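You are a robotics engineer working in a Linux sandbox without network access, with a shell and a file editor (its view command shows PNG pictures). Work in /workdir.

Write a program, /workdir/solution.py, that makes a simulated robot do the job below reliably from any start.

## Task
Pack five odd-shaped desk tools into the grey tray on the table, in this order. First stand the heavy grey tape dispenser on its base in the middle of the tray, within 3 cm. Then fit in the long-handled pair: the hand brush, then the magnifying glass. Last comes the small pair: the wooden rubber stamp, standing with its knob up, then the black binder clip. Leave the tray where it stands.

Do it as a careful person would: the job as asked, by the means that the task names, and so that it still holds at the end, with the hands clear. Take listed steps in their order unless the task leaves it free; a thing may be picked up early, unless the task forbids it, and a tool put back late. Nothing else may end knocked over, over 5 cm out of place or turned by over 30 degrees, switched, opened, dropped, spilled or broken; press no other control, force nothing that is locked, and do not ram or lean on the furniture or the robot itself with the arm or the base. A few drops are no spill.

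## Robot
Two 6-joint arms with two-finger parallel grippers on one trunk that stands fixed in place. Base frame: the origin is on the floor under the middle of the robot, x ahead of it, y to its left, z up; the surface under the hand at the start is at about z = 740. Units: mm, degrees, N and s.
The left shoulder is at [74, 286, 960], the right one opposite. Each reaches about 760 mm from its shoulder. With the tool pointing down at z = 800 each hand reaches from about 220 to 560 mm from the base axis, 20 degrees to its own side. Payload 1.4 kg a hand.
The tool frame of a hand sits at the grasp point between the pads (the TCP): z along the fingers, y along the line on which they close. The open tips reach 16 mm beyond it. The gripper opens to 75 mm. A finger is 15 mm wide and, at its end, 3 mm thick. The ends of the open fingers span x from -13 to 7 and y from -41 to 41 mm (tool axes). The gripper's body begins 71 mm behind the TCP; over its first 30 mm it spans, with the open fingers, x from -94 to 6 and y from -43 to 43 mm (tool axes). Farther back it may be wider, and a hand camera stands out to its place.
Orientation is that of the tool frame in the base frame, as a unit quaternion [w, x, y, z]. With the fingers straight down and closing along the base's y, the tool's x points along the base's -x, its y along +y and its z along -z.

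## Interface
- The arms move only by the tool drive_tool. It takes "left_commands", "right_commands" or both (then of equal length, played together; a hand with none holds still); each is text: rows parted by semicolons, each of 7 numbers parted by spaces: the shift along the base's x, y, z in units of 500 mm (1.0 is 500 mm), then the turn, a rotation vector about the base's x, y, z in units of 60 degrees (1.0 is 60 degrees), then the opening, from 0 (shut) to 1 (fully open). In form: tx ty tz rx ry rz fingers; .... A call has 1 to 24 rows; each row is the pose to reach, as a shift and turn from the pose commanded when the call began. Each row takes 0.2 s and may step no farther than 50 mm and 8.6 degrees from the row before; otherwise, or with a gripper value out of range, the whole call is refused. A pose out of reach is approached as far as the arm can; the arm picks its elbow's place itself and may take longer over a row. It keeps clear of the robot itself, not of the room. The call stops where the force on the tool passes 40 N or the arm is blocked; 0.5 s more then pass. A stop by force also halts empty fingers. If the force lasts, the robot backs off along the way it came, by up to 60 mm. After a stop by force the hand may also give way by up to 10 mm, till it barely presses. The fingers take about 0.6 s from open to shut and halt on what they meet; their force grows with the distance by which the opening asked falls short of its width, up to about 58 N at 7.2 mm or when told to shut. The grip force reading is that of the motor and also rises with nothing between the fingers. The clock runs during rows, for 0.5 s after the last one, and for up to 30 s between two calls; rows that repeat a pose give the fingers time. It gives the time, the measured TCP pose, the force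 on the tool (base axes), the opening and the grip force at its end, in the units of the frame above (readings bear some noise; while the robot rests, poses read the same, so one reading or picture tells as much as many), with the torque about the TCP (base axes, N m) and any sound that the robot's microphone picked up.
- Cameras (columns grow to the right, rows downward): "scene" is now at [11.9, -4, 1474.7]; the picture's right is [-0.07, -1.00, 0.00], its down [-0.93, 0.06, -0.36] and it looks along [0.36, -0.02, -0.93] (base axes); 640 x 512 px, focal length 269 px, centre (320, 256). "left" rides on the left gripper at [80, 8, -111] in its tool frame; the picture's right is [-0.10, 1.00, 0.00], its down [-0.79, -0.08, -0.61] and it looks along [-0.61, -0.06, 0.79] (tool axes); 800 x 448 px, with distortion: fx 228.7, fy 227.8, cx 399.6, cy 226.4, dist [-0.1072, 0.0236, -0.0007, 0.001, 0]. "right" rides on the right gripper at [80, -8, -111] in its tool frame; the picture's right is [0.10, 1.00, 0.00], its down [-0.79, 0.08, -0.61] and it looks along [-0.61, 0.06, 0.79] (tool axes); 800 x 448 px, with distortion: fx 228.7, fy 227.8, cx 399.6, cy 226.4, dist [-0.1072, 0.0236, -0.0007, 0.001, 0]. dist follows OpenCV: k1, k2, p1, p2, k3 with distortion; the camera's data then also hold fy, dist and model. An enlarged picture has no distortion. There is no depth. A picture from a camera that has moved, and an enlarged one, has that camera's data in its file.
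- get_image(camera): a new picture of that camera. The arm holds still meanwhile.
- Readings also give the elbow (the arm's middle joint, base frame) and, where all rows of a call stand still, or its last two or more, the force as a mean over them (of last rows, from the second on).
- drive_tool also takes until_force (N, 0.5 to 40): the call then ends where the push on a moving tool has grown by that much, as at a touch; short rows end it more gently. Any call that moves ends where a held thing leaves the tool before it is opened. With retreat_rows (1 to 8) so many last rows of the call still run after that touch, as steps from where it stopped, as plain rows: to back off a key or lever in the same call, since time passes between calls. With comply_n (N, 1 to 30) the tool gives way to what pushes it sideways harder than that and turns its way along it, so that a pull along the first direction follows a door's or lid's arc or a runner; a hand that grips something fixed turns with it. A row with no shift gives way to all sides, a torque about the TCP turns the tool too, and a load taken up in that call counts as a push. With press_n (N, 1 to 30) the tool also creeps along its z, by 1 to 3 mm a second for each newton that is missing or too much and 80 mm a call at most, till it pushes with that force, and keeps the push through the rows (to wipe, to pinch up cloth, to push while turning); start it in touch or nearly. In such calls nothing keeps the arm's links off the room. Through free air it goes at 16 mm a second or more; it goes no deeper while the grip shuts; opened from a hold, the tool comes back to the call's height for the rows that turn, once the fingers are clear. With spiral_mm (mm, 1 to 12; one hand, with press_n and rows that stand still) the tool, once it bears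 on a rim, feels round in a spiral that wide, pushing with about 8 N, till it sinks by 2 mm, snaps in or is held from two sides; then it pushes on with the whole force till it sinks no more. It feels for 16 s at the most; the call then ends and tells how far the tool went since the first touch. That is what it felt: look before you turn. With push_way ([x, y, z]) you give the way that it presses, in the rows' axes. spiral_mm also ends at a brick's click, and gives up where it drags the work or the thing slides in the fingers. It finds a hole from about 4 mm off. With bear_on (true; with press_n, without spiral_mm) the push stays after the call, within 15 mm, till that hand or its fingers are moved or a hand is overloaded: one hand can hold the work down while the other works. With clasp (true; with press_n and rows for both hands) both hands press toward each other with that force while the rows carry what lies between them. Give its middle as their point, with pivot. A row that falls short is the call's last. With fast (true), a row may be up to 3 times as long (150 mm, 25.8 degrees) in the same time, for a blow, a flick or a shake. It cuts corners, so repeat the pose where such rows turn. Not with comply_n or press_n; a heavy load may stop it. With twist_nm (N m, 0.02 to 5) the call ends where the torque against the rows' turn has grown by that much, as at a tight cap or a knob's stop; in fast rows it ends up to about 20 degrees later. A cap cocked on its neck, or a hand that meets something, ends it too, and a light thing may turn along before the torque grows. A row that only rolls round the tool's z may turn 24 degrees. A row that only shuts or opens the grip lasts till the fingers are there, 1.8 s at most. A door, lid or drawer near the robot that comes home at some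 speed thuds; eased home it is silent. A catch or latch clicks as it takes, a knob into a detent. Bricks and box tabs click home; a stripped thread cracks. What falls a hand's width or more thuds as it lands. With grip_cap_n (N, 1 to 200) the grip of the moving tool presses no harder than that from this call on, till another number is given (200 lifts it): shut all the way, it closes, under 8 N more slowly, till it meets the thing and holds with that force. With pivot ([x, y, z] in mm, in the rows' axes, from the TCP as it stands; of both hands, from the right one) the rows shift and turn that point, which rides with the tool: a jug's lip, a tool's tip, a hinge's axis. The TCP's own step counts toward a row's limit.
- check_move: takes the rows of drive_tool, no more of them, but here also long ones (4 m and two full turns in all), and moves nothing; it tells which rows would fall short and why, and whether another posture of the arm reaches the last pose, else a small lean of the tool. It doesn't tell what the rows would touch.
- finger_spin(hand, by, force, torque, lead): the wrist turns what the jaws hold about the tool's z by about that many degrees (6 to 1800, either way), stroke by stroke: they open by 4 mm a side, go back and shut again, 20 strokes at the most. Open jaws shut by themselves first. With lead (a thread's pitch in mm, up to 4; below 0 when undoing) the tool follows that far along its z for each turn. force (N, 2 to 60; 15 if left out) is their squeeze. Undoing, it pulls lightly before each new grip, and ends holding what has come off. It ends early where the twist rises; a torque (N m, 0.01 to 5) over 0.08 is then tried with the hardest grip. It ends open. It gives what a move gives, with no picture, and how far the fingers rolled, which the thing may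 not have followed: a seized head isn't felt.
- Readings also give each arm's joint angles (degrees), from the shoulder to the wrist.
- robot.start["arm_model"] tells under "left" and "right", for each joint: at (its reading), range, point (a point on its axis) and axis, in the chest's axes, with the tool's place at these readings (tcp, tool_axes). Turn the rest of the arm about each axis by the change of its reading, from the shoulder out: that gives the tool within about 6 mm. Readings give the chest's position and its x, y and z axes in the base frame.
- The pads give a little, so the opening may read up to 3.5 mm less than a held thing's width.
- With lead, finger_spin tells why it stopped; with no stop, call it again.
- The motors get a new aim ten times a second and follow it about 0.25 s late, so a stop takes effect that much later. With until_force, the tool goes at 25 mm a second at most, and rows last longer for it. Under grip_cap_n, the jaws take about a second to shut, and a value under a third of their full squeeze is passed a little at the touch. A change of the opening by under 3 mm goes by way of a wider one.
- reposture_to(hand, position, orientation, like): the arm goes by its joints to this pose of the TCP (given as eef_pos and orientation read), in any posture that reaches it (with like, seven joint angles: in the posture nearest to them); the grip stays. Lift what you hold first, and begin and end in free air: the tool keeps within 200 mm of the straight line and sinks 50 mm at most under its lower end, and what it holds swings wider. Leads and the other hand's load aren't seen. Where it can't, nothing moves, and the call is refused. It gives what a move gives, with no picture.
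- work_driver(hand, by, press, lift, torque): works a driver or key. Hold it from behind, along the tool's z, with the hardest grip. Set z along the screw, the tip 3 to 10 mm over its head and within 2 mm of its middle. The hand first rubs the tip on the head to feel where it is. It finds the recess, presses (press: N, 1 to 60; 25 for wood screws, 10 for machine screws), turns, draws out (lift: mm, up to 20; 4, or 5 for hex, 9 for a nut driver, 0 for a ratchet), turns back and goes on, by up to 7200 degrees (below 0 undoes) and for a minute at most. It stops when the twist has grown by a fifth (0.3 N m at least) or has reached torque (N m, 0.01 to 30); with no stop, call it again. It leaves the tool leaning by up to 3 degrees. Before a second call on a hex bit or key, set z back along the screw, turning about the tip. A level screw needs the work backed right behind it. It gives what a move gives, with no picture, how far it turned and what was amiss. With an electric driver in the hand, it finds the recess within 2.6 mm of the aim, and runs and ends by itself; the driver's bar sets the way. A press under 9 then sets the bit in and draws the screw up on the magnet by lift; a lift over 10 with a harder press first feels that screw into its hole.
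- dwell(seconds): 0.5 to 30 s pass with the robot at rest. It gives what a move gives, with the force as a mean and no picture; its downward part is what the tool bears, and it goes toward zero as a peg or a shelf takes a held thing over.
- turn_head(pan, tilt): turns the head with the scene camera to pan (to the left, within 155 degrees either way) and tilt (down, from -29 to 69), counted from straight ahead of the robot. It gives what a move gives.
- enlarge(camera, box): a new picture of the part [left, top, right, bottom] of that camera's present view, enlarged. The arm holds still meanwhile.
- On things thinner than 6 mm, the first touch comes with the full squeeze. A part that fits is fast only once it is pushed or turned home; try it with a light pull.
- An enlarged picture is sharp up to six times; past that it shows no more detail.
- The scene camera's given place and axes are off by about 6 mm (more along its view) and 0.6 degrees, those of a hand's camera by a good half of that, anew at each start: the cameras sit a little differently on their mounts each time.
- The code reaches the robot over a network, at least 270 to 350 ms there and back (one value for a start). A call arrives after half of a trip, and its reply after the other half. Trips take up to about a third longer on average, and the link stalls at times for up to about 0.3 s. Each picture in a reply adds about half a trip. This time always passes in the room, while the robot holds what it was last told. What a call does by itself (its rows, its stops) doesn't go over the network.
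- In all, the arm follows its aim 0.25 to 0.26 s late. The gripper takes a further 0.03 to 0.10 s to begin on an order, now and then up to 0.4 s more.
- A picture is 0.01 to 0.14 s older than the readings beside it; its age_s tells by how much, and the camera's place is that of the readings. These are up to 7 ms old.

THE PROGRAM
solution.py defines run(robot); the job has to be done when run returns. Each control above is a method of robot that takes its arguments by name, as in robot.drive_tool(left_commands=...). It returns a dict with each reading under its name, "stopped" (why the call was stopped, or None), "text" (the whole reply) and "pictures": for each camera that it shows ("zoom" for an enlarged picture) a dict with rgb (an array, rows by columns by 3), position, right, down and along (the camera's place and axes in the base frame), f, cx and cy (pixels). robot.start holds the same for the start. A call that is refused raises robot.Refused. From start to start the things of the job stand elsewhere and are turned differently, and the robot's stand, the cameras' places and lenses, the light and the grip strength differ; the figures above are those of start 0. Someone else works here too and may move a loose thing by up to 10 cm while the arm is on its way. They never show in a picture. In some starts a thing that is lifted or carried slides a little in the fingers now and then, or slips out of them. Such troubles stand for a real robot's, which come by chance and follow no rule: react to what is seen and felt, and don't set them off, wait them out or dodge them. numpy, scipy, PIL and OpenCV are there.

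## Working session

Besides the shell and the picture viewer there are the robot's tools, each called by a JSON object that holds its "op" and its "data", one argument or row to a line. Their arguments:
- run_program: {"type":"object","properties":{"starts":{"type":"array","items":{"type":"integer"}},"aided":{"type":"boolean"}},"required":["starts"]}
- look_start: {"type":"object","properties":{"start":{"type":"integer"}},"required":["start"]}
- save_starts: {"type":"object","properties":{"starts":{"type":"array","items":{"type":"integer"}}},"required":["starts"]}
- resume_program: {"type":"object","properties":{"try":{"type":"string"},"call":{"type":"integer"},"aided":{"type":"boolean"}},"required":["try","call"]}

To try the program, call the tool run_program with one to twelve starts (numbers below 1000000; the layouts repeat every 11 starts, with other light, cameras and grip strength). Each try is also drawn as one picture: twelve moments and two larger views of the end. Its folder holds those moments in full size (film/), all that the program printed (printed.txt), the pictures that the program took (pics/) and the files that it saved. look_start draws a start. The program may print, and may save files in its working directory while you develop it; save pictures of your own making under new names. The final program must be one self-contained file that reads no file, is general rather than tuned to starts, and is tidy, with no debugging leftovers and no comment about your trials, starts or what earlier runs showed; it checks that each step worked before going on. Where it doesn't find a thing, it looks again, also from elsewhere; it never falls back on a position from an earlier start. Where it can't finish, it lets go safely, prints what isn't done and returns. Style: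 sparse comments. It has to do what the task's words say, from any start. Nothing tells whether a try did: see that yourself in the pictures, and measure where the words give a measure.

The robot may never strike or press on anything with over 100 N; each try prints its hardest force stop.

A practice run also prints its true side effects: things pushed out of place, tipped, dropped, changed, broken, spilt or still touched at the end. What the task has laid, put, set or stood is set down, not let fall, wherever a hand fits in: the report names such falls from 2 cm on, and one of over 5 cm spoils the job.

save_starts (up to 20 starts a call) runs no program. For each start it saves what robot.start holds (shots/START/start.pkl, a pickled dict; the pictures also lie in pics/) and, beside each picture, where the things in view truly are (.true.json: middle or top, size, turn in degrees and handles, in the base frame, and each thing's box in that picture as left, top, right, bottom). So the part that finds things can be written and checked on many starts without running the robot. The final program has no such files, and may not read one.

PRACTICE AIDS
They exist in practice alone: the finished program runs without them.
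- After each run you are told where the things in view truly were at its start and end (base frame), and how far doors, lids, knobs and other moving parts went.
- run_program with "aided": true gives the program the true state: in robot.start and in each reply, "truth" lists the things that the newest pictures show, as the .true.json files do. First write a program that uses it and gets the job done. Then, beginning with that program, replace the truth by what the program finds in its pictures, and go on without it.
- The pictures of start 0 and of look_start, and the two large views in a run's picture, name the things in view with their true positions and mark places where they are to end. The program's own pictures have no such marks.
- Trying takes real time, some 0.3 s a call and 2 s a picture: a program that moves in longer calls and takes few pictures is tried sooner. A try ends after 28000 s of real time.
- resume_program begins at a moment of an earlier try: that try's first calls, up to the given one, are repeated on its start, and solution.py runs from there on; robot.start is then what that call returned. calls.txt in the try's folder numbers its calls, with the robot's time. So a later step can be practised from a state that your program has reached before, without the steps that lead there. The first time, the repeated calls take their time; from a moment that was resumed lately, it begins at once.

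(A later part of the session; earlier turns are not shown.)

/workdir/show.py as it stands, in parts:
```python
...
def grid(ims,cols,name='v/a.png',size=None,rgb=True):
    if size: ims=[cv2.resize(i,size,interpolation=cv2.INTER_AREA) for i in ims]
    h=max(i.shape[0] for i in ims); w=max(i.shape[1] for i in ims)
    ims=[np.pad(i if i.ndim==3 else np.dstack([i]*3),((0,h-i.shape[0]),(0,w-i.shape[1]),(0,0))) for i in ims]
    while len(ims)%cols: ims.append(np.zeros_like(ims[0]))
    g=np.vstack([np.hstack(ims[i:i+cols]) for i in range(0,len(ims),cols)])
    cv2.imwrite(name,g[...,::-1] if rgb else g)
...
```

View /workdir/runs/008_start0/film.png

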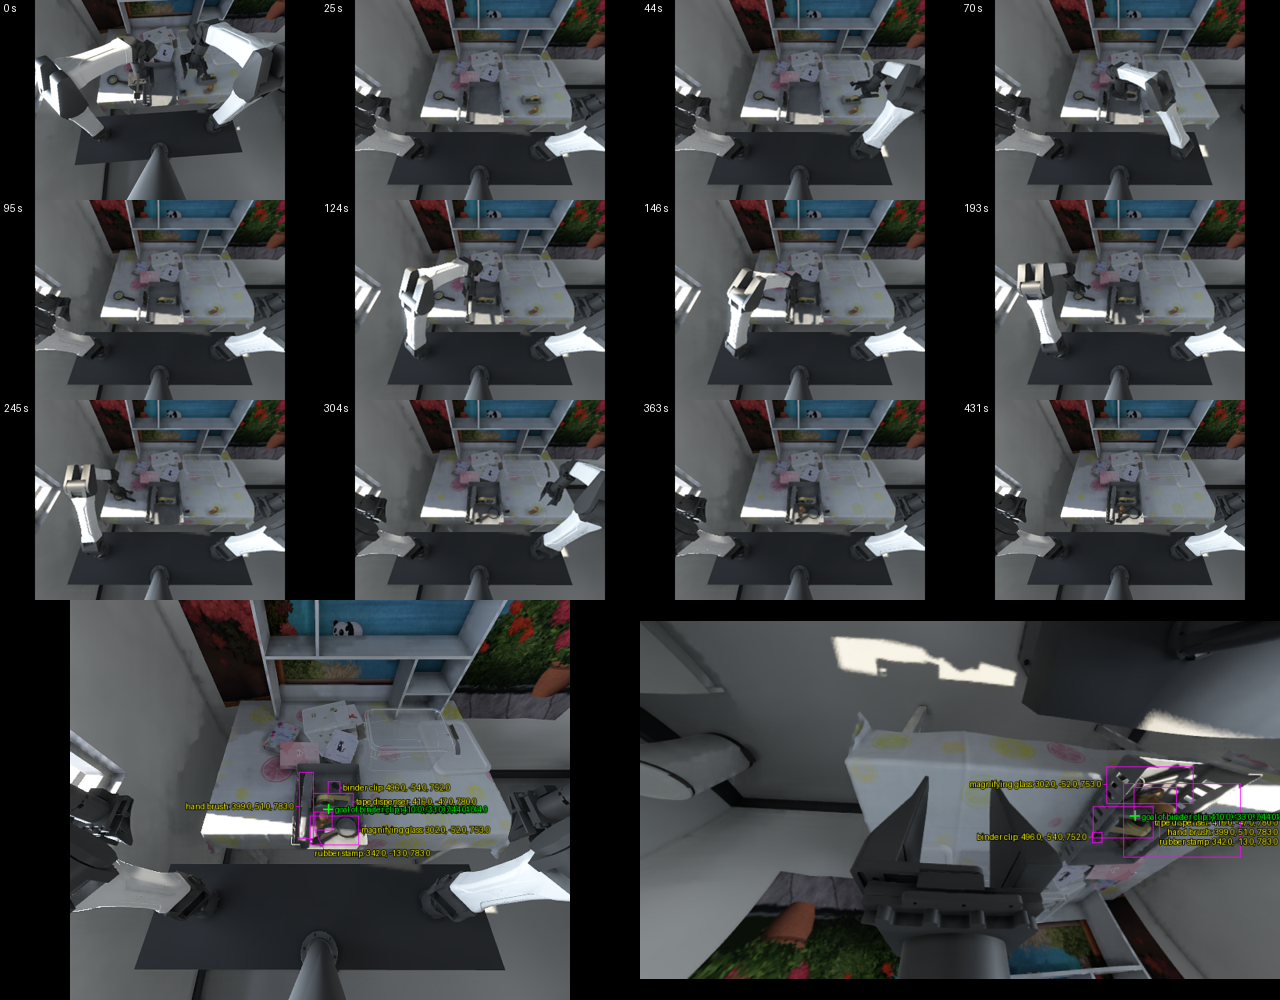

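```bash
cd /workdir && grep -v creep runs/008_start0/log.txt | cut -c1-230; grep creep runs/008_start0/log.txt | head -5
```

```text
[6 8s] tray 0.33
[6 8s] crate 0.22 [ 690.5 -343.7  739.6] 90.42
[7 8s] find tape dispenser 0.78 [  21.3 -370.9   -0.1] yaw -90 tilt 0 | true [  21. -370.   36.] yaw -90 tilt 0
[8 8s] find hand brush 0.50 [-23.2 177.   -0. ] yaw -0 tilt 0 | true [-22. 178.  39.] yaw 0 tilt 0
[9 8s] find magnifying glass 0.87 [ 54.7 320.7   0.3] yaw 71 tilt 1 | true [ 56. 323.   9.] yaw 71 tilt 0
[10 8s] find rubber stamp 0.83 [ -72. -366.   -0.] yaw 114 tilt 0 | true [ -72. -365.   39.] yaw -66 tilt 0
[11 8s] find binder clip 0.77 [ -82.5 -179.7   -0. ] yaw 108 tilt 0 | true [ -83. -179.    8.] yaw 108 tilt 0
[12 8s] mount left [ 4.3 -0.2 -0.9  0.   0.  -0. ] 0.56
[13 8s] observe left [-7.5  1.6  3.4  2.   1.3 -0.8] 0.31 {'tape ': ((0.23), 1041), 'hand ': ((0.3), 644), 'magni': ((0.51), 198), 'rubbe': ((0.01), 33), 'binde': ((0.18), 160)}
[14 8s] mount right [-0.5  1.4 -1.6  0.  -0.  -0. ] 0.59
[15 8s] observe right [-7.   0.7 -2.3 -1.5  2.3 -2.5] 0.30 {'tape ': ((0.28), 745), 'hand ': ((0.34), 829), 'magni': ((0.38), 441), 'rubbe': ((0.24), 165), 'binde': ((0.24), 237)}
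[15 8s] plan tape dispenser right 0.14 (c0.0 p[ 437.9 -403.9  761.9] yaw-90 lean0 roll-0 open75 tilt0) (c0.1 p[422.1 -43.9 766. ] yaw90 lean0 roll0 open75 tilt0) [  6. -15.   4.] 90.03
[17 44s] observe right [ 0.5 -1.9 -1.9  1.   0.1  0.4] 0.43 {'tape ': ((0.46), 1114), 'hand ': (0.0, 0), 'magni': (0.0, 0), 'rubbe': ((0.33), 286), 'binde': (0.0, 0)}
[21 49s] observe right [-0.3 -0.4  0.   0.1  0.3 -0.1] 0.43 {'tape ': ((0.46), 953), 'hand ': (0.0, 0), 'magni': (0.0, 0), 'rubbe': ((0.34), 299), 'binde': (0.0, 0)}
[24 54s] at grasp [-0.6 -0.5  0.3] [-0.3  0.2  0.1]
[25 56s] grip 57.80 56.60
[32 70s] held [-1.3  0.3  6.6 -0.3 -4.9  0. ] 0.47
[32 70s] observe right [ 2.5 -0.1 10.6  0.5  0.8 -0.2] 0.35 {'hand ': (0.0, 0), 'magni': (0.0, 0), 'rubbe': (0.0, 0), 'binde': (0.0, 0)}
[37 78s] held [ 0.1 -0.1  0.1  0.2  0.2 -0. ] 0.49
[37 78s] observe right [-2.  -0.1  0.  -0.1 -0.4  0.1] 0.42 {'hand ': (0.0, 0), 'magni': (0.0, 0), 'rubbe': (0.0, 0), 'binde': (0.0, 0)}
[39 81s] down 7.55 4.30
[40 82s] down 1.75 5.90
[41 84s] down -0.85 2.60
[42 85s] down -2.29 1.20
[43 86s] down -2.68 0.30
[49 95s] find tape dispenser 0.82 [  6.4 -15.    4. ] yaw 90 tilt 0 | true [  6. -14.  40.] yaw 90 tilt 0
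[49 95s] find hand brush 0.53 [-22.1 176.9  -0.1] yaw -0 tilt 0 | true [-22. 178.  39.] yaw 0 tilt 0
[49 95s] find magnifying glass 1.00 [ 54.7 320.7   0. ] yaw 71 tilt 1 | true [ 56. 323.   9.] yaw 71 tilt 0
[49 95s] find rubber stamp 0.87 [ -72.4 -365.9   -0. ] yaw 114 tilt 0 | true [ -72. -365.   39.] yaw -66 tilt 0
[49 95s] find binder clip 0.77 [ -82.7 -179.5   -0. ] yaw 107 tilt 0 | true [ -83. -179.    8.] yaw 108 tilt 0
[49 95s] plan hand brush left 8.49 (c1.5 p[352.  146.2 802. ] yaw-0 lean0 roll-0 open39 tilt0) (c8.5 p[353.  59. 806.] yaw0 lean0 roll0 open39 tilt0) [-21.  90.   4.] 0.03
[51 105s] observe left [ 1.4 -5.5 -1.6 -0.9  1.  -0.2] 0.37 {'tape ': ((0.35), 1247), 'hand ': ((0.32), 753), 'magni': ((0.53), 672), 'rubbe': ((0.47), 115), 'binde': ((0.17), 73)}
[54 109s] observe left [ 0.2 -1.1 -0.3 -0.2  0.1 -0.1] 0.38 {'tape ': ((0.34), 1262), 'hand ': ((0.32), 579), 'magni': ((0.51), 613), 'rubbe': (0.0, 0), 'binde': ((0.23), 116)}
[59 116s] at grasp [-0.9 -0.4 -0.1] [ 0.1  0.1 -0. ]
[60 118s] grip 21.60 21.34
[65 124s] held [ 2.1  1.   1.7 -2.1 -2.1 -0.9] 0.50
[65 124s] observe left [ 0.4 -1.6 -0.3 -0.2 -0.2  0. ] 0.40 {'tape ': ((0.42), 1080), 'magni': ((0.54), 688), 'rubbe': ((0.53), 319), 'binde': ((0.28), 71)}
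[70 131s] held [-0.7 -0.1 -0.2  0.   2.8 -0.1] 0.50
[70 131s] observe left [ 0.2 -0.1 -0.4 -0.2 -0.   0.1] 0.41 {'tape ': ((0.37), 838), 'magni': ((0.45), 700), 'rubbe': ((0.5), 134), 'binde': ((0.19), 83)}
[74 137s] down 11.17 0.50
[75 138s] down 9.45 1.90
[76 139s] down 9.15 0.30
[77 140s] down 6.95 2.40
[78 142s] down 6.17 0.80
[79 142s] down 4.76 1.90
[80 144s] down 1.60 2.80
[81 145s] down 0.44 1.00
[82 146s] down 0.25 0.30
[87 154s] find tape dispenser 0.83 [  6.6 -14.9   4. ] yaw 90 tilt 0 | true [  6. -14.  40.] yaw 90 tilt 0
[90 154s] find hand brush 0.44 [-12.2  83.6   4.1] yaw -3 tilt 0 | true [-11.  84.  43.] yaw -3 tilt 0
[90 154s] find magnifying glass 1.01 [ 54.8 321.   -0.2] yaw 71 tilt 1 | true [ 56. 323.   9.] yaw 71 tilt 0
[90 154s] find rubber stamp 0.86 [ -72.3 -365.9   -0.1] yaw 114 tilt 0 | true [ -72. -365.   39.] yaw -66 tilt 0
[90 154s] find binder clip 0.74 [ -82.7 -179.7   -0. ] yaw 108 tilt 0 | true [ -83. -179.    8.] yaw 108 tilt 0
[90 154s] plan magnifying glass left 1.51 (c0.0 p[468.3 282.8 758.1] yaw71 lean1 roll0 open34 tilt0) (c1.5 p[304.7 -41.7 762.1] yaw-65 lean0 roll0 open34 tilt0) [-108.  -18.    4.] -64.97
[92 191s] observe left [-1.   3.7 -4.2  1.2 -0.1  0.1] 0.55 {'tape ': (0.0, 0), 'hand ': (0.0, 0), 'magni': ((0.57), 623), 'rubbe': (0.0, 0), 'binde': (0.0, 0)}
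[95 194s] observe left [ 0.1  0.9  0.3  0.1 -0.1  0. ] 0.56 {'tape ': (0.0, 0), 'hand ': (0.0, 0), 'magni': ((0.56), 415), 'rubbe': (0.0, 0), 'binde': (0.0, 0)}
[102 204s] at grasp [ 1.   2.6 -0.3] [-0.7  0.3  0.2]
[103 206s] grip 16.50 16.10
[105 209s] STOPPED stopped in row 1 (left hand): the held thing left the tool; the commanded pose is now the measured one
[110 216s] find tape dispenser 0.83 [  6.5 -14.8   4.1] yaw 90 tilt 0 | true [  6. -14.  40.] yaw 90 tilt 0
[110 216s] find hand brush 0.54 [-11.4  85.    3.9] yaw -4 tilt 0 | true [-11.  84.  43.] yaw -3 tilt 0
[111 216s] find magnifying glass 0.89 [ 50.1 313.7   0.3] yaw 70 tilt 1 | true [ 51. 316.   9.] yaw 70 tilt 0
[111 216s] find rubber stamp 0.86 [ -72.3 -366.    -0. ] yaw 114 tilt 1 | true [ -72. -365.   39.] yaw -66 tilt 0
[111 216s] find binder clip 0.75 [ -82.7 -179.6    0. ] yaw 108 tilt 0 | true [ -83. -179.    8.] yaw 108 tilt 0
[111 216s] plan magnifying glass left 1.10 (c0.0 p[463.5 275.4 758.4] yaw70 lean1 roll0 open34 tilt0) (c1.1 p[307.7 -41.7 762.1] yaw-65 lean0 roll0 open34 tilt0) [-105.  -18.    4.] -64.97
[113 233s] observe left [ 0.2  0.3 -0.6 -0.4  0.6 -0.9] 0.55 {'tape ': (0.0, 0), 'hand ': (0.0, 0), 'magni': ((0.55), 614), 'rubbe': (0.0, 0), 'binde': (0.0, 0)}
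[116 236s] observe left [-0.2  0.8  0.4  0.1 -0.1  0. ] 0.56 {'tape ': (0.0, 0), 'hand ': (0.0, 0), 'magni': ((0.56), 417), 'rubbe': (0.0, 0), 'binde': (0.0, 0)}
[121 243s] at grasp [ 0.9  1.1 -0.1] [-0.4  0.2  0.1]
[122 245s] grip 16.50 16.10
[128 256s] held [ 0.3 -0.  -1.1  0.1  1.2  0.2] 0.53
[128 256s] observe left [ -3.8 -11.2   8.1  -0.9   0.4   1.2] 0.32 {'tape ': ((0.35), 952), 'hand ': ((0.33), 624), 'rubbe': (0.0, 0), 'binde': (0.0, 0)}
[133 263s] held [-1.1 -0.  -0.1  0.4  2.3 -0. ] 0.50
[133 263s] observe left [ 0.3 -0.6  0.3 -0.2  0.1  0.2] 0.40 {'tape ': ((0.35), 825), 'hand ': ((0.29), 374), 'rubbe': (0.0, 0), 'binde': (0.0, 0)}
[137 270s] down 10.31 0.80
[138 271s] down 9.66 0.30
[139 272s] down 7.90 0.90
[140 273s] down 4.40 3.50
[141 274s] down 2.13 4.00
[142 275s] down 1.83 0.30
[143 276s] down 1.43 0.40
[149 287s] find tape dispenser 0.83 [  6.6 -14.8   4.1] yaw 90 tilt 0 | true [  6. -14.  40.] yaw 90 tilt 0
[149 287s] find hand brush 0.54 [-11.3  84.9   3.9] yaw -4 tilt 0 | true [-11.  84.  43.] yaw -3 tilt 0
[155 287s] find magnifying glass 0.61 [-107.9  -19.6    4. ] yaw -64 tilt 0 | true [-108.  -19.   13.] yaw -65 tilt 0
[155 287s] find rubber stamp 0.87 [ -72.4 -365.9   -0. ] yaw 114 tilt 1 | true [ -72. -365.   39.] yaw -66 tilt 0
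[155 287s] find binder clip 0.74 [ -82.8 -179.6    0. ] yaw 107 tilt 0 | true [ -83. -179.    8.] yaw 108 tilt 0
[155 287s] plan rubber stamp right 0.57 (c0.0 p[ 342.8 -395.2  803. ] yaw-36 lean1 roll-1 open49 tilt0) (c0.6 p[345.3  -6.  807. ] yaw-30 lean0 roll0 open49 tilt0) [-69.  24.   4.] 120.03
[157 304s] observe right [-0.3  2.2 -5.2 -1.8  0.6 -0.3] 0.35 {'tape ': ((0.37), 796), 'hand ': ((0.09), 34), 'magni': ((0.33), 43), 'rubbe': ((0.32), 245), 'binde': ((0.33), 283)}
[160 308s] observe right [-0.1 -0.9 -0.6 -0.2 -0.1 -0.1] 0.35 {'tape ': ((0.26), 96), 'hand ': (0.0, 0), 'magni': (0.0, 0), 'rubbe': ((0.41), 244), 'binde': ((0.4), 275)}
[164 314s] at grasp [ 0.4 -0.8 -0.3] [ 0.1  0.1 -0.5]
[165 315s] grip 29.70 30.60
[169 323s] held [ 0.5 -0.2 -0.1 -1.  -1.7  0.1] 0.46
[169 323s] observe right [ 1.3 -4.1  0.2  2.2  1.6  0.6] 0.29 {'tape ': ((0.23), 430), 'hand ': ((0.34), 656), 'magni': ((0.32), 719), 'binde': ((0.23), 143)}
[173 329s] held [-0.1 -0.1  0.1  0.2 -0.3  0.1] 0.44
[173 329s] observe right [ 0.2  1.6 -0.4 -0.4  0.5 -0.1] 0.34 {'tape ': ((0.32), 428), 'hand ': ((0.47), 485), 'magni': ((0.33), 693), 'binde': ((0.32), 60)}
[179 338s] down 10.21 0.10
[180 339s] down 9.07 1.00
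[181 340s] down 5.48 3.50
[182 341s] down 2.02 3.60
[183 342s] down 1.83 0.20
[184 343s] down 1.20 0.60
[189 352s] find tape dispenser 0.82 [  6.5 -14.8   4.2] yaw 90 tilt 0 | true [  6. -14.  40.] yaw 90 tilt 0
[189 352s] find hand brush 0.54 [-11.4  84.9   3.9] yaw -4 tilt 0 | true [-11.  84.  43.] yaw -3 tilt 0
[194 352s] find magnifying glass 0.58 [-108.3  -19.9    4. ] yaw -65 tilt 0 | true [-108.  -19.   13.] yaw -65 tilt 0
[195 352s] find rubber stamp 0.80 [-68.1  19.7   4.1] yaw 122 tilt 0 | true [-68.  20.  43.] yaw -58 tilt 0
[195 352s] find binder clip 0.76 [ -82.8 -179.6   -0. ] yaw 108 tilt 0 | true [ -83. -179.    8.] yaw 108 tilt 0
[195 352s] plan binder clip right 5.91 (c5.4 p[ 345.5 -208.1  761.7] yaw19 lean13 roll8 open51 tilt0) (c5.9 p[507.8 -61.6 765.7] yaw-44 lean13 roll8 open51 tilt0) [ 84. -21.   4.] 45.03
[197 370s] observe right [-1.   2.5 -1.7 -1.2  0.  -0.5] 0.33 {'tape ': ((0.26), 586), 'hand ': ((0.26), 519), 'magni': ((0.28), 516), 'rubbe': ((0.26), 309), 'binde': ((0.33), 239)}
[200 374s] observe right [ 0.1 -0.5 -1.   0.2  0.2  0. ] 0.36 {'tape ': ((0.29), 260), 'hand ': ((0.28), 456), 'magni': ((0.34), 494), 'rubbe': ((0.31), 327), 'binde': ((0.37), 229)}
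[203 379s] at grasp [-0.8 -1.   0. ] [ 0.2 -0.1  0.1]
[204 381s] grip 31.60 33.23
[209 388s] held [ 0.1  0.3 -0.6 -0.3 -0.9  1.3] 0.38
[209 388s] observe right [ 2.   1.3  1.6  0.5 -1.1 -0.1] 0.38 {'tape ': ((0.54), 740), 'hand ': ((0.41), 227), 'magni': ((0.34), 221), 'rubbe': (0.0, 0)}
[214 395s] held [ 0.1  0.2  0.1  0.1 -0.5  0.4] 0.36
[214 395s] observe right [ 0.9 -0.4  0.1 -0.1  0.2 -0.1] 0.46 {'tape ': ((0.51), 687), 'hand ': ((0.31), 214), 'magni': ((0.24), 159), 'rubbe': (0.0, 0)}
[219 402s] down 7.07 5.10
[220 403s] down 7.99 -1.00
[221 404s] down 6.59 1.30
[222 406s] down 1.49 5.10
[223 407s] down -0.07 1.60
[224 408s] down -0.17 0.10
[230 417s] find tape dispenser 0.82 [  6.3 -14.8   4.3] yaw 90 tilt 0 | true [  6. -14.  40.] yaw 90 tilt 0
[230 417s] find hand brush 0.53 [-11.2  84.8   3.9] yaw -4 tilt 0 | true [-11.  84.  43.] yaw -3 tilt 0
[235 417s] find magnifying glass 0.60 [-108.4  -19.8    4.6] yaw -65 tilt 0 | true [-108.  -19.   13.] yaw -65 tilt 0
[235 417s] find rubber stamp 0.83 [-68.4  19.6   4.1] yaw 121 tilt 0 | true [-68.  20.  43.] yaw -58 tilt 0
[236 417s] find binder clip 0.71 [ 85.5 -22.    4. ] yaw 46 tilt 0 | true [ 86. -21.  12.] yaw 45 tilt 0
[236 417s] end; real 800.77 cpu 128.17
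[12 8s] creep [-1.   1.2 -0.7] [-0.2 -0.3 -0. ]
[13 8s] creep [-0. -0. -0.] [ 0. -0. -0.]
[14 8s] creep [-0.8 -0.9 -0.1] [ 0.1 -0.1 -0.2]
[15 8s] creep [-0.  0. -0.] [-0. -0. -0.]
[17 44s] creep [1.5 0.4 0.3] [-0.   0.   0.1]
```

```bash
cd /workdir && ls -l --time-style=full-iso runs/008_start0/pics/*.png | awk '{print $7,$9}' | sed 's/runs.*pics.//' | cut -c1-8,19-40 | tr '\n' ' '; python - <<'E'
import cv2,glob
from show import *
ims=[cv2.imread(f'runs/008_start0/o{n:03d}.jpg') for n in (21,37,54,70,95,133)]
grid(ims,2,rgb=False)
E
```

```text
00:00:00 000_left.png 00:00:00 000_right.png 00:00:00 000_scene.png 00:00:00 005_scene.png 00:00:00 006_zoom.png 00:00:00 007_zoom.png 00:00:00 008_zoom.png 00:00:00 010_zoom.png 00:00:00 012_zoom.png 00:00:00 013_zoom.png 00:00:00 015_zoom.png 00:00:00 016_zoom.png 00:00:00 017_zoom.png 00:00:00 018_zoom.png 00:00:00 020_zoom.png 00:00:00 023_zoom.png 00:00:00 027_zoom.png 00:00:00 042_zoom.png 00:00:00 048_zoom.png 00:00:00 062_zoom.png 00:00:00 063_zoom.png 00:00:00 066_zoom.png 00:00:00 069_zoom.png 00:00:00 082_zoom.png 00:00:00 089_zoom.png 00:00:00 108_zoom.png 00:00:00 109_zoom.png 00:00:00 110_zoom.png 00:00:00 111_zoom.png 00:00:00 113_zoom.png 00:00:00 116_zoom.png 00:00:00 120_zoom.png 00:00:00 136_zoom.png 00:00:00 137_zoom.png 00:00:00 138_zoom.png 00:00:00 141_zoom.png 00:00:00 144_zoom.png 00:00:00 157_zoom.png 00:00:00 163_zoom.png 00:00:00 179_zoom.png 00:00:00 180_zoom.png 00:00:00 182_zoom.png 00:00:00 183_zoom.png 00:00:00 184_zoom.png 00:00:00 185_zoom.png 00:00:00 186_zoom.png 00:00:00 187_zoom.png 00:00:00 190_zoom.png 00:00:00 193_zoom.png 00:00:00 203_zoom.png 00:00:00 207_zoom.png 00:00:00 223_zoom.png 00:00:00 224_zoom.png 00:00:00 225_zoom.png 00:00:00 226_zoom.png 00:00:00 227_zoom.png 00:00:00 229_zoom.png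 00:00:00 230_zoom.png 00:00:00 231_zoom.png 00:00:00 233_zoom.png 00:00:00 236_zoom.png 00:00:00 246_zoom.png 00:00:00 251_zoom.png 00:00:00 267_zoom.png 00:00:00 268_zoom.png 00:00:00 269_zoom.png 00:00:00 270_zoom.png 00:00:00 271_zoom.png 00:00:00 273_zoom.png 00:00:00 274_zoom.png 00:00:00 275_zoom.png 
```

View /workdir/v/a.png

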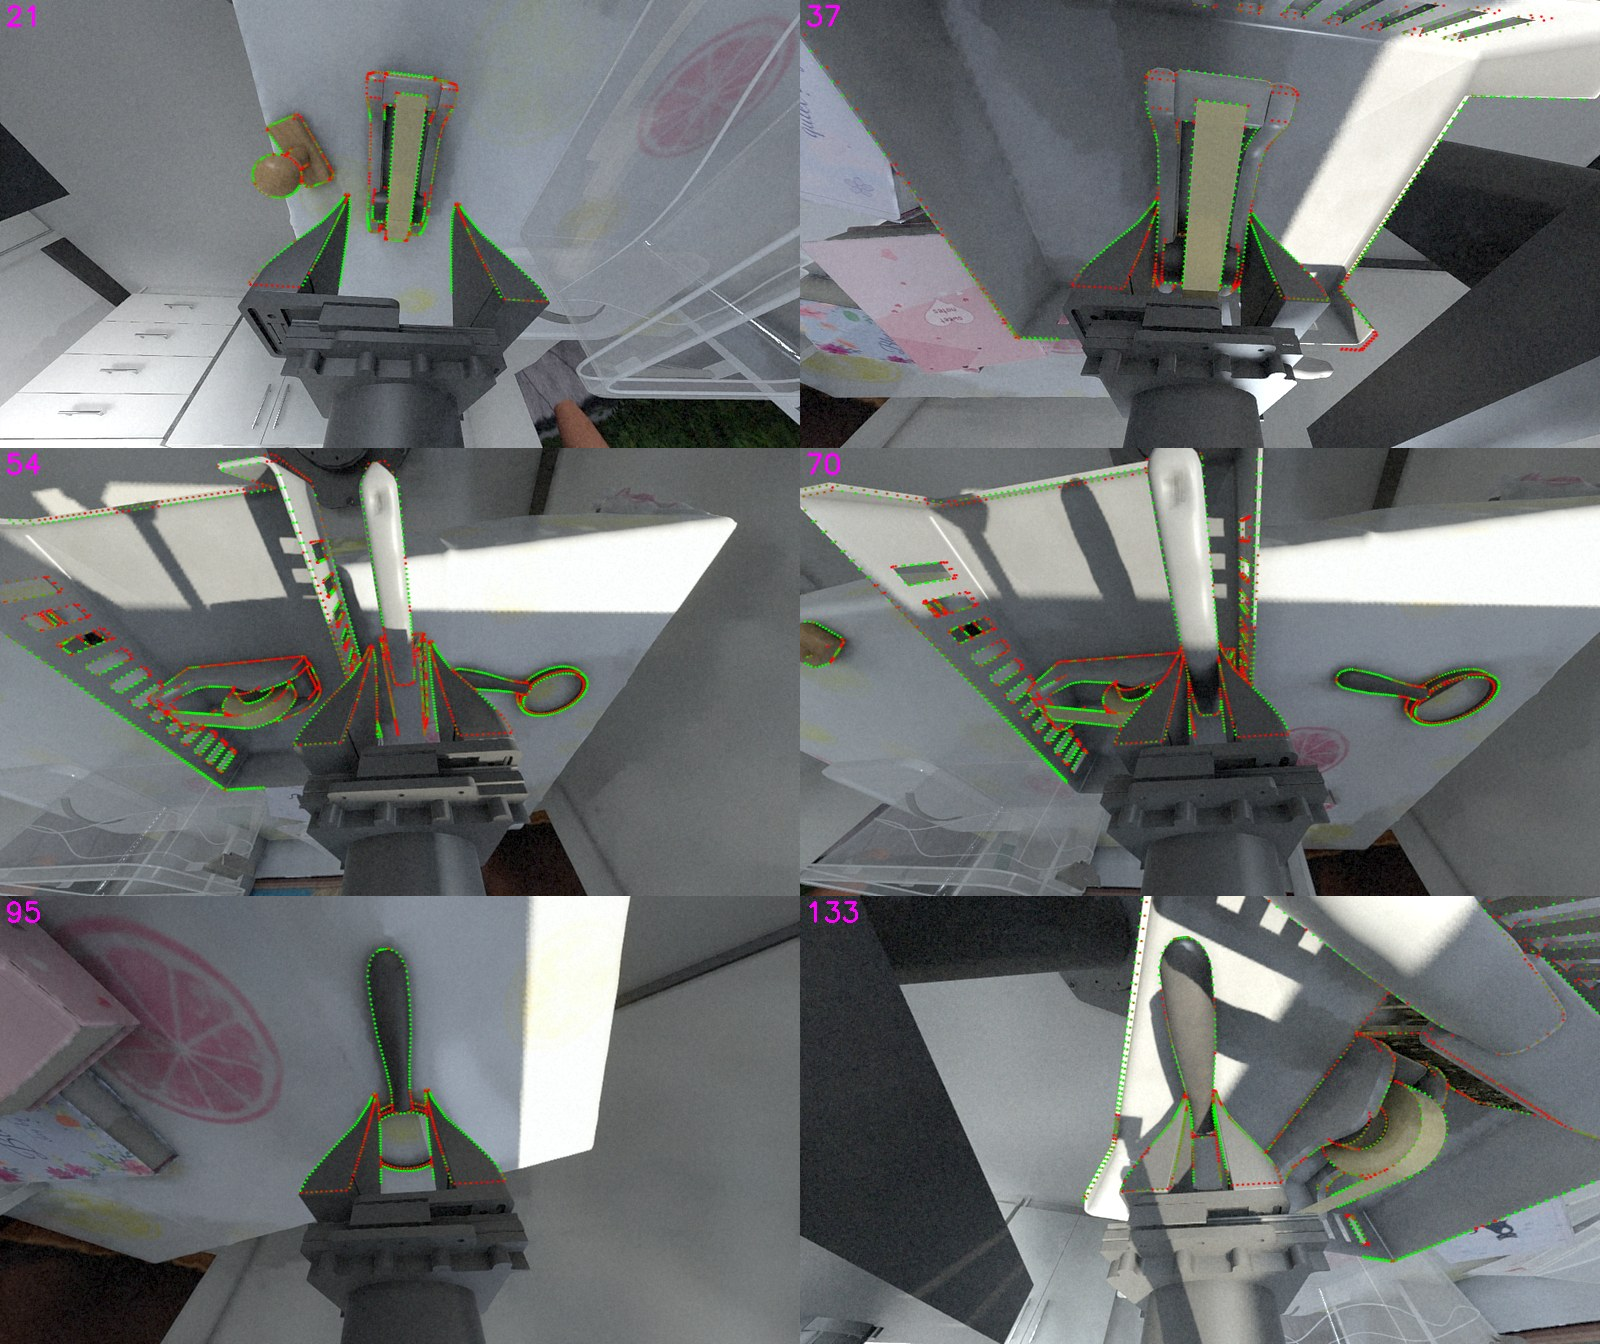

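{"op": "run_program", "data": {
  "starts": [1,2,4,5],
  "aided": true
}}

```text
start 1: the program ran to its end; ended at 442 s after 218 calls; force stops 0; side effects: none; picture: runs/009_start1/film.png
truly, at the start (base frame, mm): tape dispenser middle [515.0, -421.0, 776.0], turned -90.0 degrees; letter tray top [460.0, -33.0, 744.0], turned -90.0 degrees; hand brush middle [438.0, 124.0, 779.0], turned 0.0 degrees; magnifying glass middle [457.0, 347.0, 749.0], turned -31.0 degrees; rubber stamp middle [527.0, -297.0, 779.0], turned -60.0 degrees; binder clip middle [462.0, -203.0, 748.0], turned -143.0 degrees; letter tray middle [460.0, -33.0, 772.0], turned -90.0 degrees; pink notebook cover middle [704.0, 87.0, 785.0], turned to -0.0 degrees (shut 0.0, open 185.0); pink notebook middle [704.0, 89.0, 771.0], turned 4.0 degrees
truly, at the end (base frame, mm): tape dispenser middle [464.0, -49.0, 780.0], turned 90.0 degrees; letter tray top [460.0, -32.0, 744.0], turned -90.0 degrees; hand brush middle [452.0, 58.0, 779.0], turned 1.0 degrees; magnifying glass middle [457.0, 347.0, 749.0], turned -31.0 degrees; rubber stamp middle [527.0, -297.0, 779.0], turned -60.0 degrees; binder clip middle [462.0, -203.0, 748.0], turned -143.0 degrees
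truly, parts that move: pink notebook cover turns from 0 (shut) to 185 (open) degrees: -0 at the start, -0 to -0 on the way, -0 at the end; right box latch turns from 0 (shut) to 120 (open) degrees: 120 at the start, 120 to 120 on the way, 120 at the end; left box latch turns from 0 (shut) to 120 (open) degrees: 120 at the start, 120 to 120 on the way, 120 at the end; lilac notebook cover turns from 0 (shut) to 185 (open) degrees: -0 at the start, -0 to -0 on the way, -0 at the end; four-sticker case lid turns from 0 (shut) to 175 (open) degrees: -0 at the start, -0 to -0 on the way, -0 at the end; flowered notebook cover turns from 0 (shut) to 185 (open) degrees: -0 at the start, -0 to -0 on the way, -0 at the end
the fingers didn't close on the hand brush as they should
the fingers didn't close on the hand brush as they should
the fingers didn't close on the hand brush as they should
the fingers didn't close on the hand brush as they should
the fingers didn't close on the hand brush as they should
the fingers didn't close on the hand brush as they should
Not done: hand brush, magnifying glass, rubber stamp, binder clip

start 2: the program ran to its end; ended at 386 s after 204 calls; force stops 0; side effects: none; picture: runs/009_start2/film.png
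truly, at the start (base frame, mm): tape dispenser middle [419.0, -373.0, 776.0], turned -90.0 degrees; letter tray top [366.0, 13.0, 744.0], turned -89.0 degrees; hand brush middle [338.0, 195.0, 779.0], turned 0.0 degrees; magnifying glass middle [342.0, 314.0, 749.0], turned 156.0 degrees; rubber stamp middle [338.0, -274.0, 779.0], turned -144.0 degrees; binder clip middle [300.0, -180.0, 748.0], turned -49.0 degrees; letter tray middle [366.0, 13.0, 772.0], turned -89.0 degrees; pink notebook cover middle [604.0, 137.0, 785.0], turned to -0.0 degrees (shut 0.0, open 185.0); pink notebook middle [604.0, 139.0, 771.0], turned 4.0 degrees; left box latch middle [634.0, -113.0, 876.0], turned to 120.0 degrees (shut 0.0, open 120.0); storage box middle [634.0, -298.0, 822.0], turned -90.0 degrees; lilac notebook cover middle [650.0, -51.0, 778.0], turned to -0.0 degrees (shut 0.0, open 185.0); lilac notebook middle [652.0, -50.0, 764.0], turned -111.0 degrees
truly, at the end (base frame, mm): tape dispenser middle [373.0, 1.0, 780.0], turned 91.0 degrees; letter tray top [366.0, 13.0, 744.0], turned -89.0 degrees; hand brush middle [297.0, 10.0, 784.0], turned -126.0 degrees; magnifying glass middle [466.0, 11.0, 753.0], turned 90.0 degrees; rubber stamp middle [259.0, 72.0, 783.0], turned 48.0 degrees; binder clip middle [307.0, -81.0, 752.0], turned -118.0 degrees
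truly, parts that move: pink notebook cover turns from 0 (shut) to 185 (open) degrees: -0 at the start, -0 to -0 on the way, -0 at the end; left box latch turns from 0 (shut) to 120 (open) degrees: 120 at the start, 120 to 120 on the way, 120 at the end; lilac notebook cover turns from 0 (shut) to 185 (open) degrees: -0 at the start, -0 to -0 on the way, -0 at the end; right box latch turns from 0 (shut) to 120 (open) degrees: 120 at the start, 120 to 120 on the way, 120 at the end; four-sticker case lid turns from 0 (shut) to 175 (open) degrees: -0 at the start, -0 to -0 on the way, -0 at the end; flowered notebook cover turns from 0 (shut) to 185 (open) degrees: -0 at the start, -0 to -0 on the way, -0 at the end; three-sticker case catch turns from 0 (shut) to 80 (open) degrees: -0 at the start, -0 to -0 on the way, -0 at the end

start 4: the program ran to its end; ended at 400 s after 235 calls; force stops 0; side effects: none; picture: runs/009_start4/film.png
truly, at the start (base frame, mm): tape dispenser middle [516.0, -362.0, 776.0], turned -90.0 degrees; letter tray top [410.0, 17.0, 744.0], turned -90.0 degrees; hand brush middle [388.0, 195.0, 779.0], turned 0.0 degrees; magnifying glass middle [466.0, 372.0, 749.0], turned 153.0 degrees; rubber stamp middle [348.0, -391.0, 779.0], turned 38.0 degrees; binder clip middle [400.0, -166.0, 748.0], turned 112.0 degrees; letter tray middle [410.0, 17.0, 772.0], turned -90.0 degrees
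truly, at the end (base frame, mm): tape dispenser middle [411.0, -3.0, 780.0], turned -91.0 degrees; letter tray top [408.0, 16.0, 744.0], turned -91.0 degrees; hand brush middle [434.0, 99.0, 783.0], turned -5.0 degrees; magnifying glass middle [307.0, -2.0, 753.0], turned 65.0 degrees; rubber stamp middle [347.0, -48.0, 783.0], turned 89.0 degrees; binder clip middle [400.0, -166.0, 748.0], turned 112.0 degrees
truly, parts that move: right box latch turns from 0 (shut) to 120 (open) degrees: 120 at the start, 120 to 120 on the way, 120 at the end; left box latch turns from 0 (shut) to 120 (open) degrees: 120 at the start, 120 to 120 on the way, 120 at the end; lilac notebook cover turns from 0 (shut) to 185 (open) degrees: -0 at the start, -0 to -0 on the way, -0 at the end; four-sticker case lid turns from 0 (shut) to 175 (open) degrees: -0 at the start, -0 to -0 on the way, -0 at the end; pink notebook cover turns from 0 (shut) to 185 (open) degrees: -0 at the start, -0 to -0 on the way, -0 at the end; flowered notebook cover turns from 0 (shut) to 185 (open) degrees: -0 at the start, -0 to -0 on the way, -0 at the end; three-sticker case catch turns from 0 (shut) to 80 (open) degrees: -0 at the start, -0 to -0 on the way, -0 at the end
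the fingers don't get down round the tape dispenser
the fingers don't get down round the tape dispenser
the fingers don't get down round the tape dispenser
the fingers don't get down round the tape dispenser
Not done: binder clip

start 5: the program ran to its end; ended at 362 s after 215 calls; force stops 0; side effects: none; picture: runs/009_start5/film.png
truly, at the start (base frame, mm): tape dispenser middle [469.0, -364.0, 776.0], turned -90.0 degrees; letter tray top [360.0, 17.0, 744.0], turned -90.0 degrees; hand brush middle [339.0, 178.0, 779.0], turned -1.0 degrees; magnifying glass middle [368.0, 429.0, 749.0], turned 3.0 degrees; rubber stamp middle [311.0, -333.0, 779.0], turned -154.0 degrees; binder clip middle [386.0, -212.0, 748.0], turned -11.0 degrees; letter tray middle [360.0, 17.0, 772.0], turned -90.0 degrees; right box latch middle [634.0, -483.0, 876.0], turned to 120.0 degrees (shut 0.0, open 120.0); pink notebook cover middle [604.0, 137.0, 785.0], turned to -0.0 degrees (shut 0.0, open 185.0); pink notebook middle [604.0, 139.0, 771.0], turned 4.0 degrees; left box latch middle [634.0, -113.0, 876.0], turned to 120.0 degrees (shut 0.0, open 120.0)
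truly, at the end (base frame, mm): tape dispenser middle [363.0, 3.0, 780.0], turned 89.0 degrees; letter tray top [360.0, 18.0, 744.0], turned -90.0 degrees; hand brush middle [385.0, 107.0, 783.0], turned -5.0 degrees; magnifying glass middle [247.0, 15.0, 753.0], turned -75.0 degrees; rubber stamp middle [432.0, -42.0, 783.0], turned -90.0 degrees; binder clip middle [446.0, 28.0, 752.0], turned -90.0 degrees; right box latch middle [633.0, -484.0, 876.0], turned to 120.0 degrees (shut 0.0, open 120.0)
truly, parts that move: right box latch turns from 0 (shut) to 120 (open) degrees: 120 at the start, 120 to 120 on the way, 120 at the end; pink notebook cover turns from 0 (shut) to 185 (open) degrees: -0 at the start, -0 to -0 on the way, -0 at the end; left box latch turns from 0 (shut) to 120 (open) degrees: 120 at the start, 120 to 120 on the way, 120 at the end; lilac notebook cover turns from 0 (shut) to 185 (open) degrees: -0 at the start, -0 to -0 on the way, -0 at the end; four-sticker case lid turns from 0 (shut) to 175 (open) degrees: -0 at the start, -0 to -0 on the way, -0 at the end; flowered notebook cover turns from 0 (shut) to 185 (open) degrees: -0 at the start, -0 to -0 on the way, -0 at the end; three-sticker case catch turns from 0 (shut) to 80 (open) degrees: -0 at the start, -0 to -0 on the way, -0 at the end
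the left hand was stopped in row 8 (left hand): the held thing left the tool; the commanded pose is now the measured one
```

```bash
cd /workdir; tail -qn1 runs/009_*/log.txt
```

```text
[218 416s] end; real 755.78 cpu 159.73
[204 368s] end; real 648.66 cpu 121.68
[235 396s] end; real 611.47 cpu 83.69
[215 347s] end; real 603.13 cpu 88.62
```

```bash
cd /workdir; grep -v -e creep -e ' down ' runs/009_start1/log.txt | grep -v -e 'find magn' -e 'find rubb' -e 'find bind' | cut -c1-175 | head -62
```

```text
[6 8s] tray 0.39
[6 8s] crate 0.35 [ 717.9 -352.7  740. ] 87.91
[7 8s] find tape dispenser 0.78 [  53.8 -388.9   -0. ] yaw -90 tilt 0 | true [  55. -388.   36.] yaw -90 tilt 0
[8 8s] find hand brush 0.59 [-21.8 157.4  -0.2] yaw 0 tilt 0 | true [-22. 157.  39.] yaw 0 tilt 0
[12 8s] mount left [-1.4  2.8  0.5  0.  -0.  -0.1] 0.70
[13 8s] observe left [ 6.8 -1.7 -1.6 -1.2 -0.3  1.1] 0.29 {'tape ': ((0.32), 1349), 'hand ': ((0.39), 566), 'magni': (0.0, 0), 'rubbe': ((0.33), 290), 'binde': ((0.09), 70)}
[14 8s] mount right [-1.1  0.3  0.2  0.1 -0.  -0. ] 0.72
[15 8s] observe right [ 9.1 -4.6 -1.4 -1.1 -2.9 -0.2] 0.36 {'tape ': ((0.35), 546), 'hand ': ((0.32), 508), 'magni': ((0.46), 766), 'rubbe': (0.0, 0), 'binde': ((0.08), 98)}
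[15 8s] plan tape dispenser right 0.23 (c0.1 p[ 503.9 -426.1  761.9] yaw-90 lean0 roll-0 open75 tilt0) (c0.2 p[457.2 -51.3 766. ] yaw90 lean0 roll0 open75 tilt0) [  6. -15.   
[17 44s] observe right [ 2.1 -1.4  3.9  0.4 -0.8  0.1] 0.51 {'tape ': ((0.52), 986), 'hand ': (0.0, 0), 'magni': (0.0, 0), 'rubbe': ((0.39), 104), 'binde': (0.0, 0)}
[20 46s] observe right [ 0.5  0.5 -0.6 -0.1 -0.2 -0. ] 0.52 {'tape ': ((0.53), 962), 'hand ': (0.0, 0), 'magni': (0.0, 0), 'rubbe': ((0.45), 110), 'binde': (0.0, 0)}
[23 52s] at grasp [ 0.6  0.9 -0.1] [-0.2  0.1 -0.4]
[24 53s] grip 57.80 56.60
[31 68s] held [-0.2  0.2 -1.3  0.1 -2.5  0.1] 0.62
[31 68s] observe right [-4.  15.5  0.3 -0.9  0.5 -0. ] 0.43 {'hand ': (0.0, 0), 'magni': (0.0, 0), 'rubbe': (0.0, 0), 'binde': ((0.44), 45)}
[36 74s] held [ 1.5 -0.2  0.2  0.4  1.9 -0.2] 0.61
[36 74s] observe right [-2.9  0.3 -1.  -0.4 -0.   0.2] 0.52 {'hand ': (0.0, 0), 'magni': (0.0, 0), 'rubbe': (0.0, 0), 'binde': (0.0, 0)}
[49 92s] find tape dispenser 0.90 [  3.1 -14.    4.2] yaw 90 tilt 0 | true [  4. -13.  40.] yaw 90 tilt 0
[50 92s] find hand brush 0.57 [-21.7 157.4  -0.3] yaw 0 tilt 0 | true [-22. 157.  39.] yaw 0 tilt 0
[51 92s] plan hand brush left 10.33 (c3.2 p[388.8 119.3 801.9] yaw0 lean0 roll-0 open33 tilt0) (c10.3 p[388.8  52.  806. ] yaw-0 lean0 roll0 open39 tilt0) [-21.  90.   4.] -0.
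[53 101s] observe left [ 3.6  7.   0.3 -1.7  0.6 -0.5] 0.39 {'tape ': ((0.43), 1242), 'hand ': ((0.35), 749), 'magni': ((0.62), 772), 'rubbe': ((0.48), 338), 'binde': ((0.23),
[56 105s] observe left [-0.4  0.4  0.4  0.  -0.  -0. ] 0.44 {'tape ': ((0.43), 1235), 'hand ': ((0.41), 603), 'magni': ((0.6), 776), 'rubbe': ((0.48), 304), 'binde': ((0.29), 
[58 108s] at grasp [-0.4 -0.1  0.2] [ 0.3 -0.1  0. ]
[59 110s] grip 21.60 21.34
[64 116s] held [ 1.6  0.8  1.6 -3.6 -4.3  0.8] 0.58
[64 116s] observe left [ 0.2 -1.5  0.2 -0.  -0.3  0. ] 0.42 {'tape ': ((0.48), 1074), 'magni': ((0.62), 818), 'rubbe': ((0.48), 319), 'binde': ((0.32), 48)}
[68 122s] held [ 0.6 -0.2  0.6 -2.4 -1.4 -0.3] 0.60
[68 122s] observe left [-0.7  0.4  1.2 -0.2  0.   0.2] 0.43 {'tape ': ((0.46), 859), 'magni': ((0.47), 730), 'rubbe': ((0.49), 343), 'binde': ((0.34), 69)}
[83 141s] find tape dispenser 0.89 [  2.8 -13.9   4.4] yaw 90 tilt 1 | true [  4. -14.  40.] yaw 90 tilt 0
[88 141s] find hand brush 0.45 [ -9.8 112.1   4.1] yaw -2 tilt 0 | true [-8. 93. 38.] yaw 1 tilt 41
[89 141s] plan hand brush left 9.94 (c1.5 p[464.6  73.1 801.7] yaw-2 lean10 roll-0 open50 tilt0) (c9.9 p[453.3  51.7 801.6] yaw-0 lean10 roll0 open44 tilt0) [-21.  90.   4.] -
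[91 171s] observe left [-1.7 -0.8 -2.4  0.5 -0.4 -0.4] 0.41 {'tape ': ((0.4), 1266), 'hand ': ((0.42), 600), 'magni': ((0.61), 773), 'rubbe': ((0.47), 318), 'binde': ((0.26), 
[94 174s] observe left [-0.3 -0.4  0.9  0.   0.2  0.1] 0.42 {'tape ': ((0.41), 1242), 'hand ': ((0.39), 473), 'magni': ((0.55), 749), 'rubbe': ((0.47), 326), 'binde': ((0.36),
[102 184s] at grasp [ 0.5 -0.4  2.5] [-0.1  0.2 -0. ]
[103 190s] grip 42.60 32.40
[108 198s] find tape dispenser 0.90 [  2.3 -13.4   4.5] yaw 90 tilt 1 | true [  4. -14.  40.] yaw 90 tilt 0
[114 198s] find hand brush 0.42 [ -2.7 113.3   4. ] yaw -1 tilt 0 | true [-8. 92. 39.] yaw 1 tilt 45
[115 198s] plan hand brush left 11.47 (c1.1 p[471.7  74.3 801.6] yaw-2 lean10 roll0 open50 tilt0) (c11.5 p[450.3  54.7 801.6] yaw-0 lean10 roll0 open44 tilt0) [-24.  93.   4.]
[117 228s] observe left [-0.   1.  -0.7  0.  -0.3 -0.1] 0.43 {'tape ': ((0.42), 1279), 'hand ': ((0.51), 630), 'magni': ((0.62), 758), 'rubbe': ((0.48), 321), 'binde': ((0.3),
[122 234s] observe left [ 0.4 -0.1  1.5 -0.1  0.2  0. ] 0.44 {'tape ': ((0.41), 1256), 'hand ': ((0.4), 479), 'magni': ((0.56), 744), 'rubbe': ((0.47), 332), 'binde': ((0.34),
[129 242s] at grasp [ 0.5 -0.2  2.8] [-0.1 -0.   0.1]
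[130 249s] grip 42.00 32.40
[135 256s] find tape dispenser 0.90 [  2.3 -14.    4.6] yaw 90 tilt 1 | true [  4. -15.  40.] yaw 90 tilt 0
[139 256s] find hand brush 0.51 [-11.2 109.5   4. ] yaw 1 tilt 0 | true [-8. 92. 39.] yaw 1 tilt 46
[140 256s] plan hand brush left 9.91 (c1.5 p[463.2  71.4 801.7] yaw0 lean10 roll-0 open50 tilt0) (c9.9 p[453.3  51.7 801.6] yaw-0 lean10 roll0 open44 tilt0) [-21.  90.   4.] -
[142 274s] observe left [-0.2  0.1 -1.6  0.1 -0.2 -0.1] 0.41 {'tape ': ((0.39), 1262), 'hand ': ((0.47), 636), 'magni': ((0.62), 819), 'rubbe': ((0.47), 333), 'binde': ((0.26)
[145 278s] observe left [ 0.2  0.   0.7 -0.1  0.3  0.1] 0.44 {'tape ': ((0.42), 1261), 'hand ': ((0.43), 507), 'magni': ((0.57), 766), 'rubbe': ((0.49), 337), 'binde': ((0.37)
[148 282s] at grasp [-1.4 -0.1 -0.3] [-0.1 -0.2 -0.1]
[149 289s] grip 41.80 32.40
[154 296s] find tape dispenser 0.91 [  2.4 -14.1   4.7] yaw 90 tilt 1 | true [  4. -15.  40.] yaw 90 tilt 0
[160 296s] find hand brush 0.42 [-11.1 111.8   3.9] yaw -1 tilt 0 | true [-8. 91. 40.] yaw 1 tilt 50
[161 296s] plan hand brush left 9.43 (c1.0 p[463.4  73.4 801.5] yaw-1 lean10 roll-0 open50 tilt0) (c9.4 p[453.3  51.7 801.6] yaw-0 lean10 roll0 open44 tilt0) [-21.  90.   4.] 
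[163 328s] observe left [-0.2 -0.  -1.   0.  -0.3 -0.1] 0.42 {'tape ': ((0.4), 1258), 'hand ': ((0.46), 637), 'magni': ((0.61), 781), 'rubbe': ((0.48), 330), 'binde': ((0.3), 
[167 332s] observe left [ 0.2 -0.   1.2 -0.   0.3  0.1] 0.44 {'tape ': ((0.41), 1249), 'hand ': ((0.43), 531), 'magni': ((0.56), 750), 'rubbe': ((0.48), 322), 'binde': ((0.39)
[174 341s] at grasp [-0.3 -1.4  2. ] [ 0.3  0.  -0.1]
[175 347s] grip 42.20 32.40
[180 354s] find tape dispenser 0.91 [  2.2 -14.4   4.8] yaw 90 tilt 1 | true [  4. -15.  40.] yaw 90 tilt 0
[180 354s] find hand brush 0.51 [-10.7 113.1   4. ] yaw -1 tilt 0 | true [-9. 91. 40.] yaw 1 tilt 52
[180 354s] plan hand brush left 9.43 (c1.0 p[463.7  74.5 801.6] yaw-1 lean10 roll-0 open50 tilt0) (c9.4 p[453.3  51.7 801.6] yaw-0 lean10 roll0 open44 tilt0) [-21.  90.   4.] 
[182 363s] observe left [-0.4  0.  -1.   0.1 -0.4 -0.1] 0.42 {'tape ': ((0.4), 1255), 'hand ': ((0.45), 634), 'magni': ((0.63), 787), 'rubbe': ((0.48), 329), 'binde': ((0.29),
[185 367s] observe left [-0.2 -0.5  0.7 -0.1  0.4  0. ] 0.43 {'tape ': ((0.41), 1247), 'hand ': ((0.4), 534), 'magni': ((0.56), 753), 'rubbe': ((0.48), 325), 'binde': ((0.4), 
[190 373s] at grasp [-0.1  0.1  0.9] [ 0.1  0.3 -0.2]
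```

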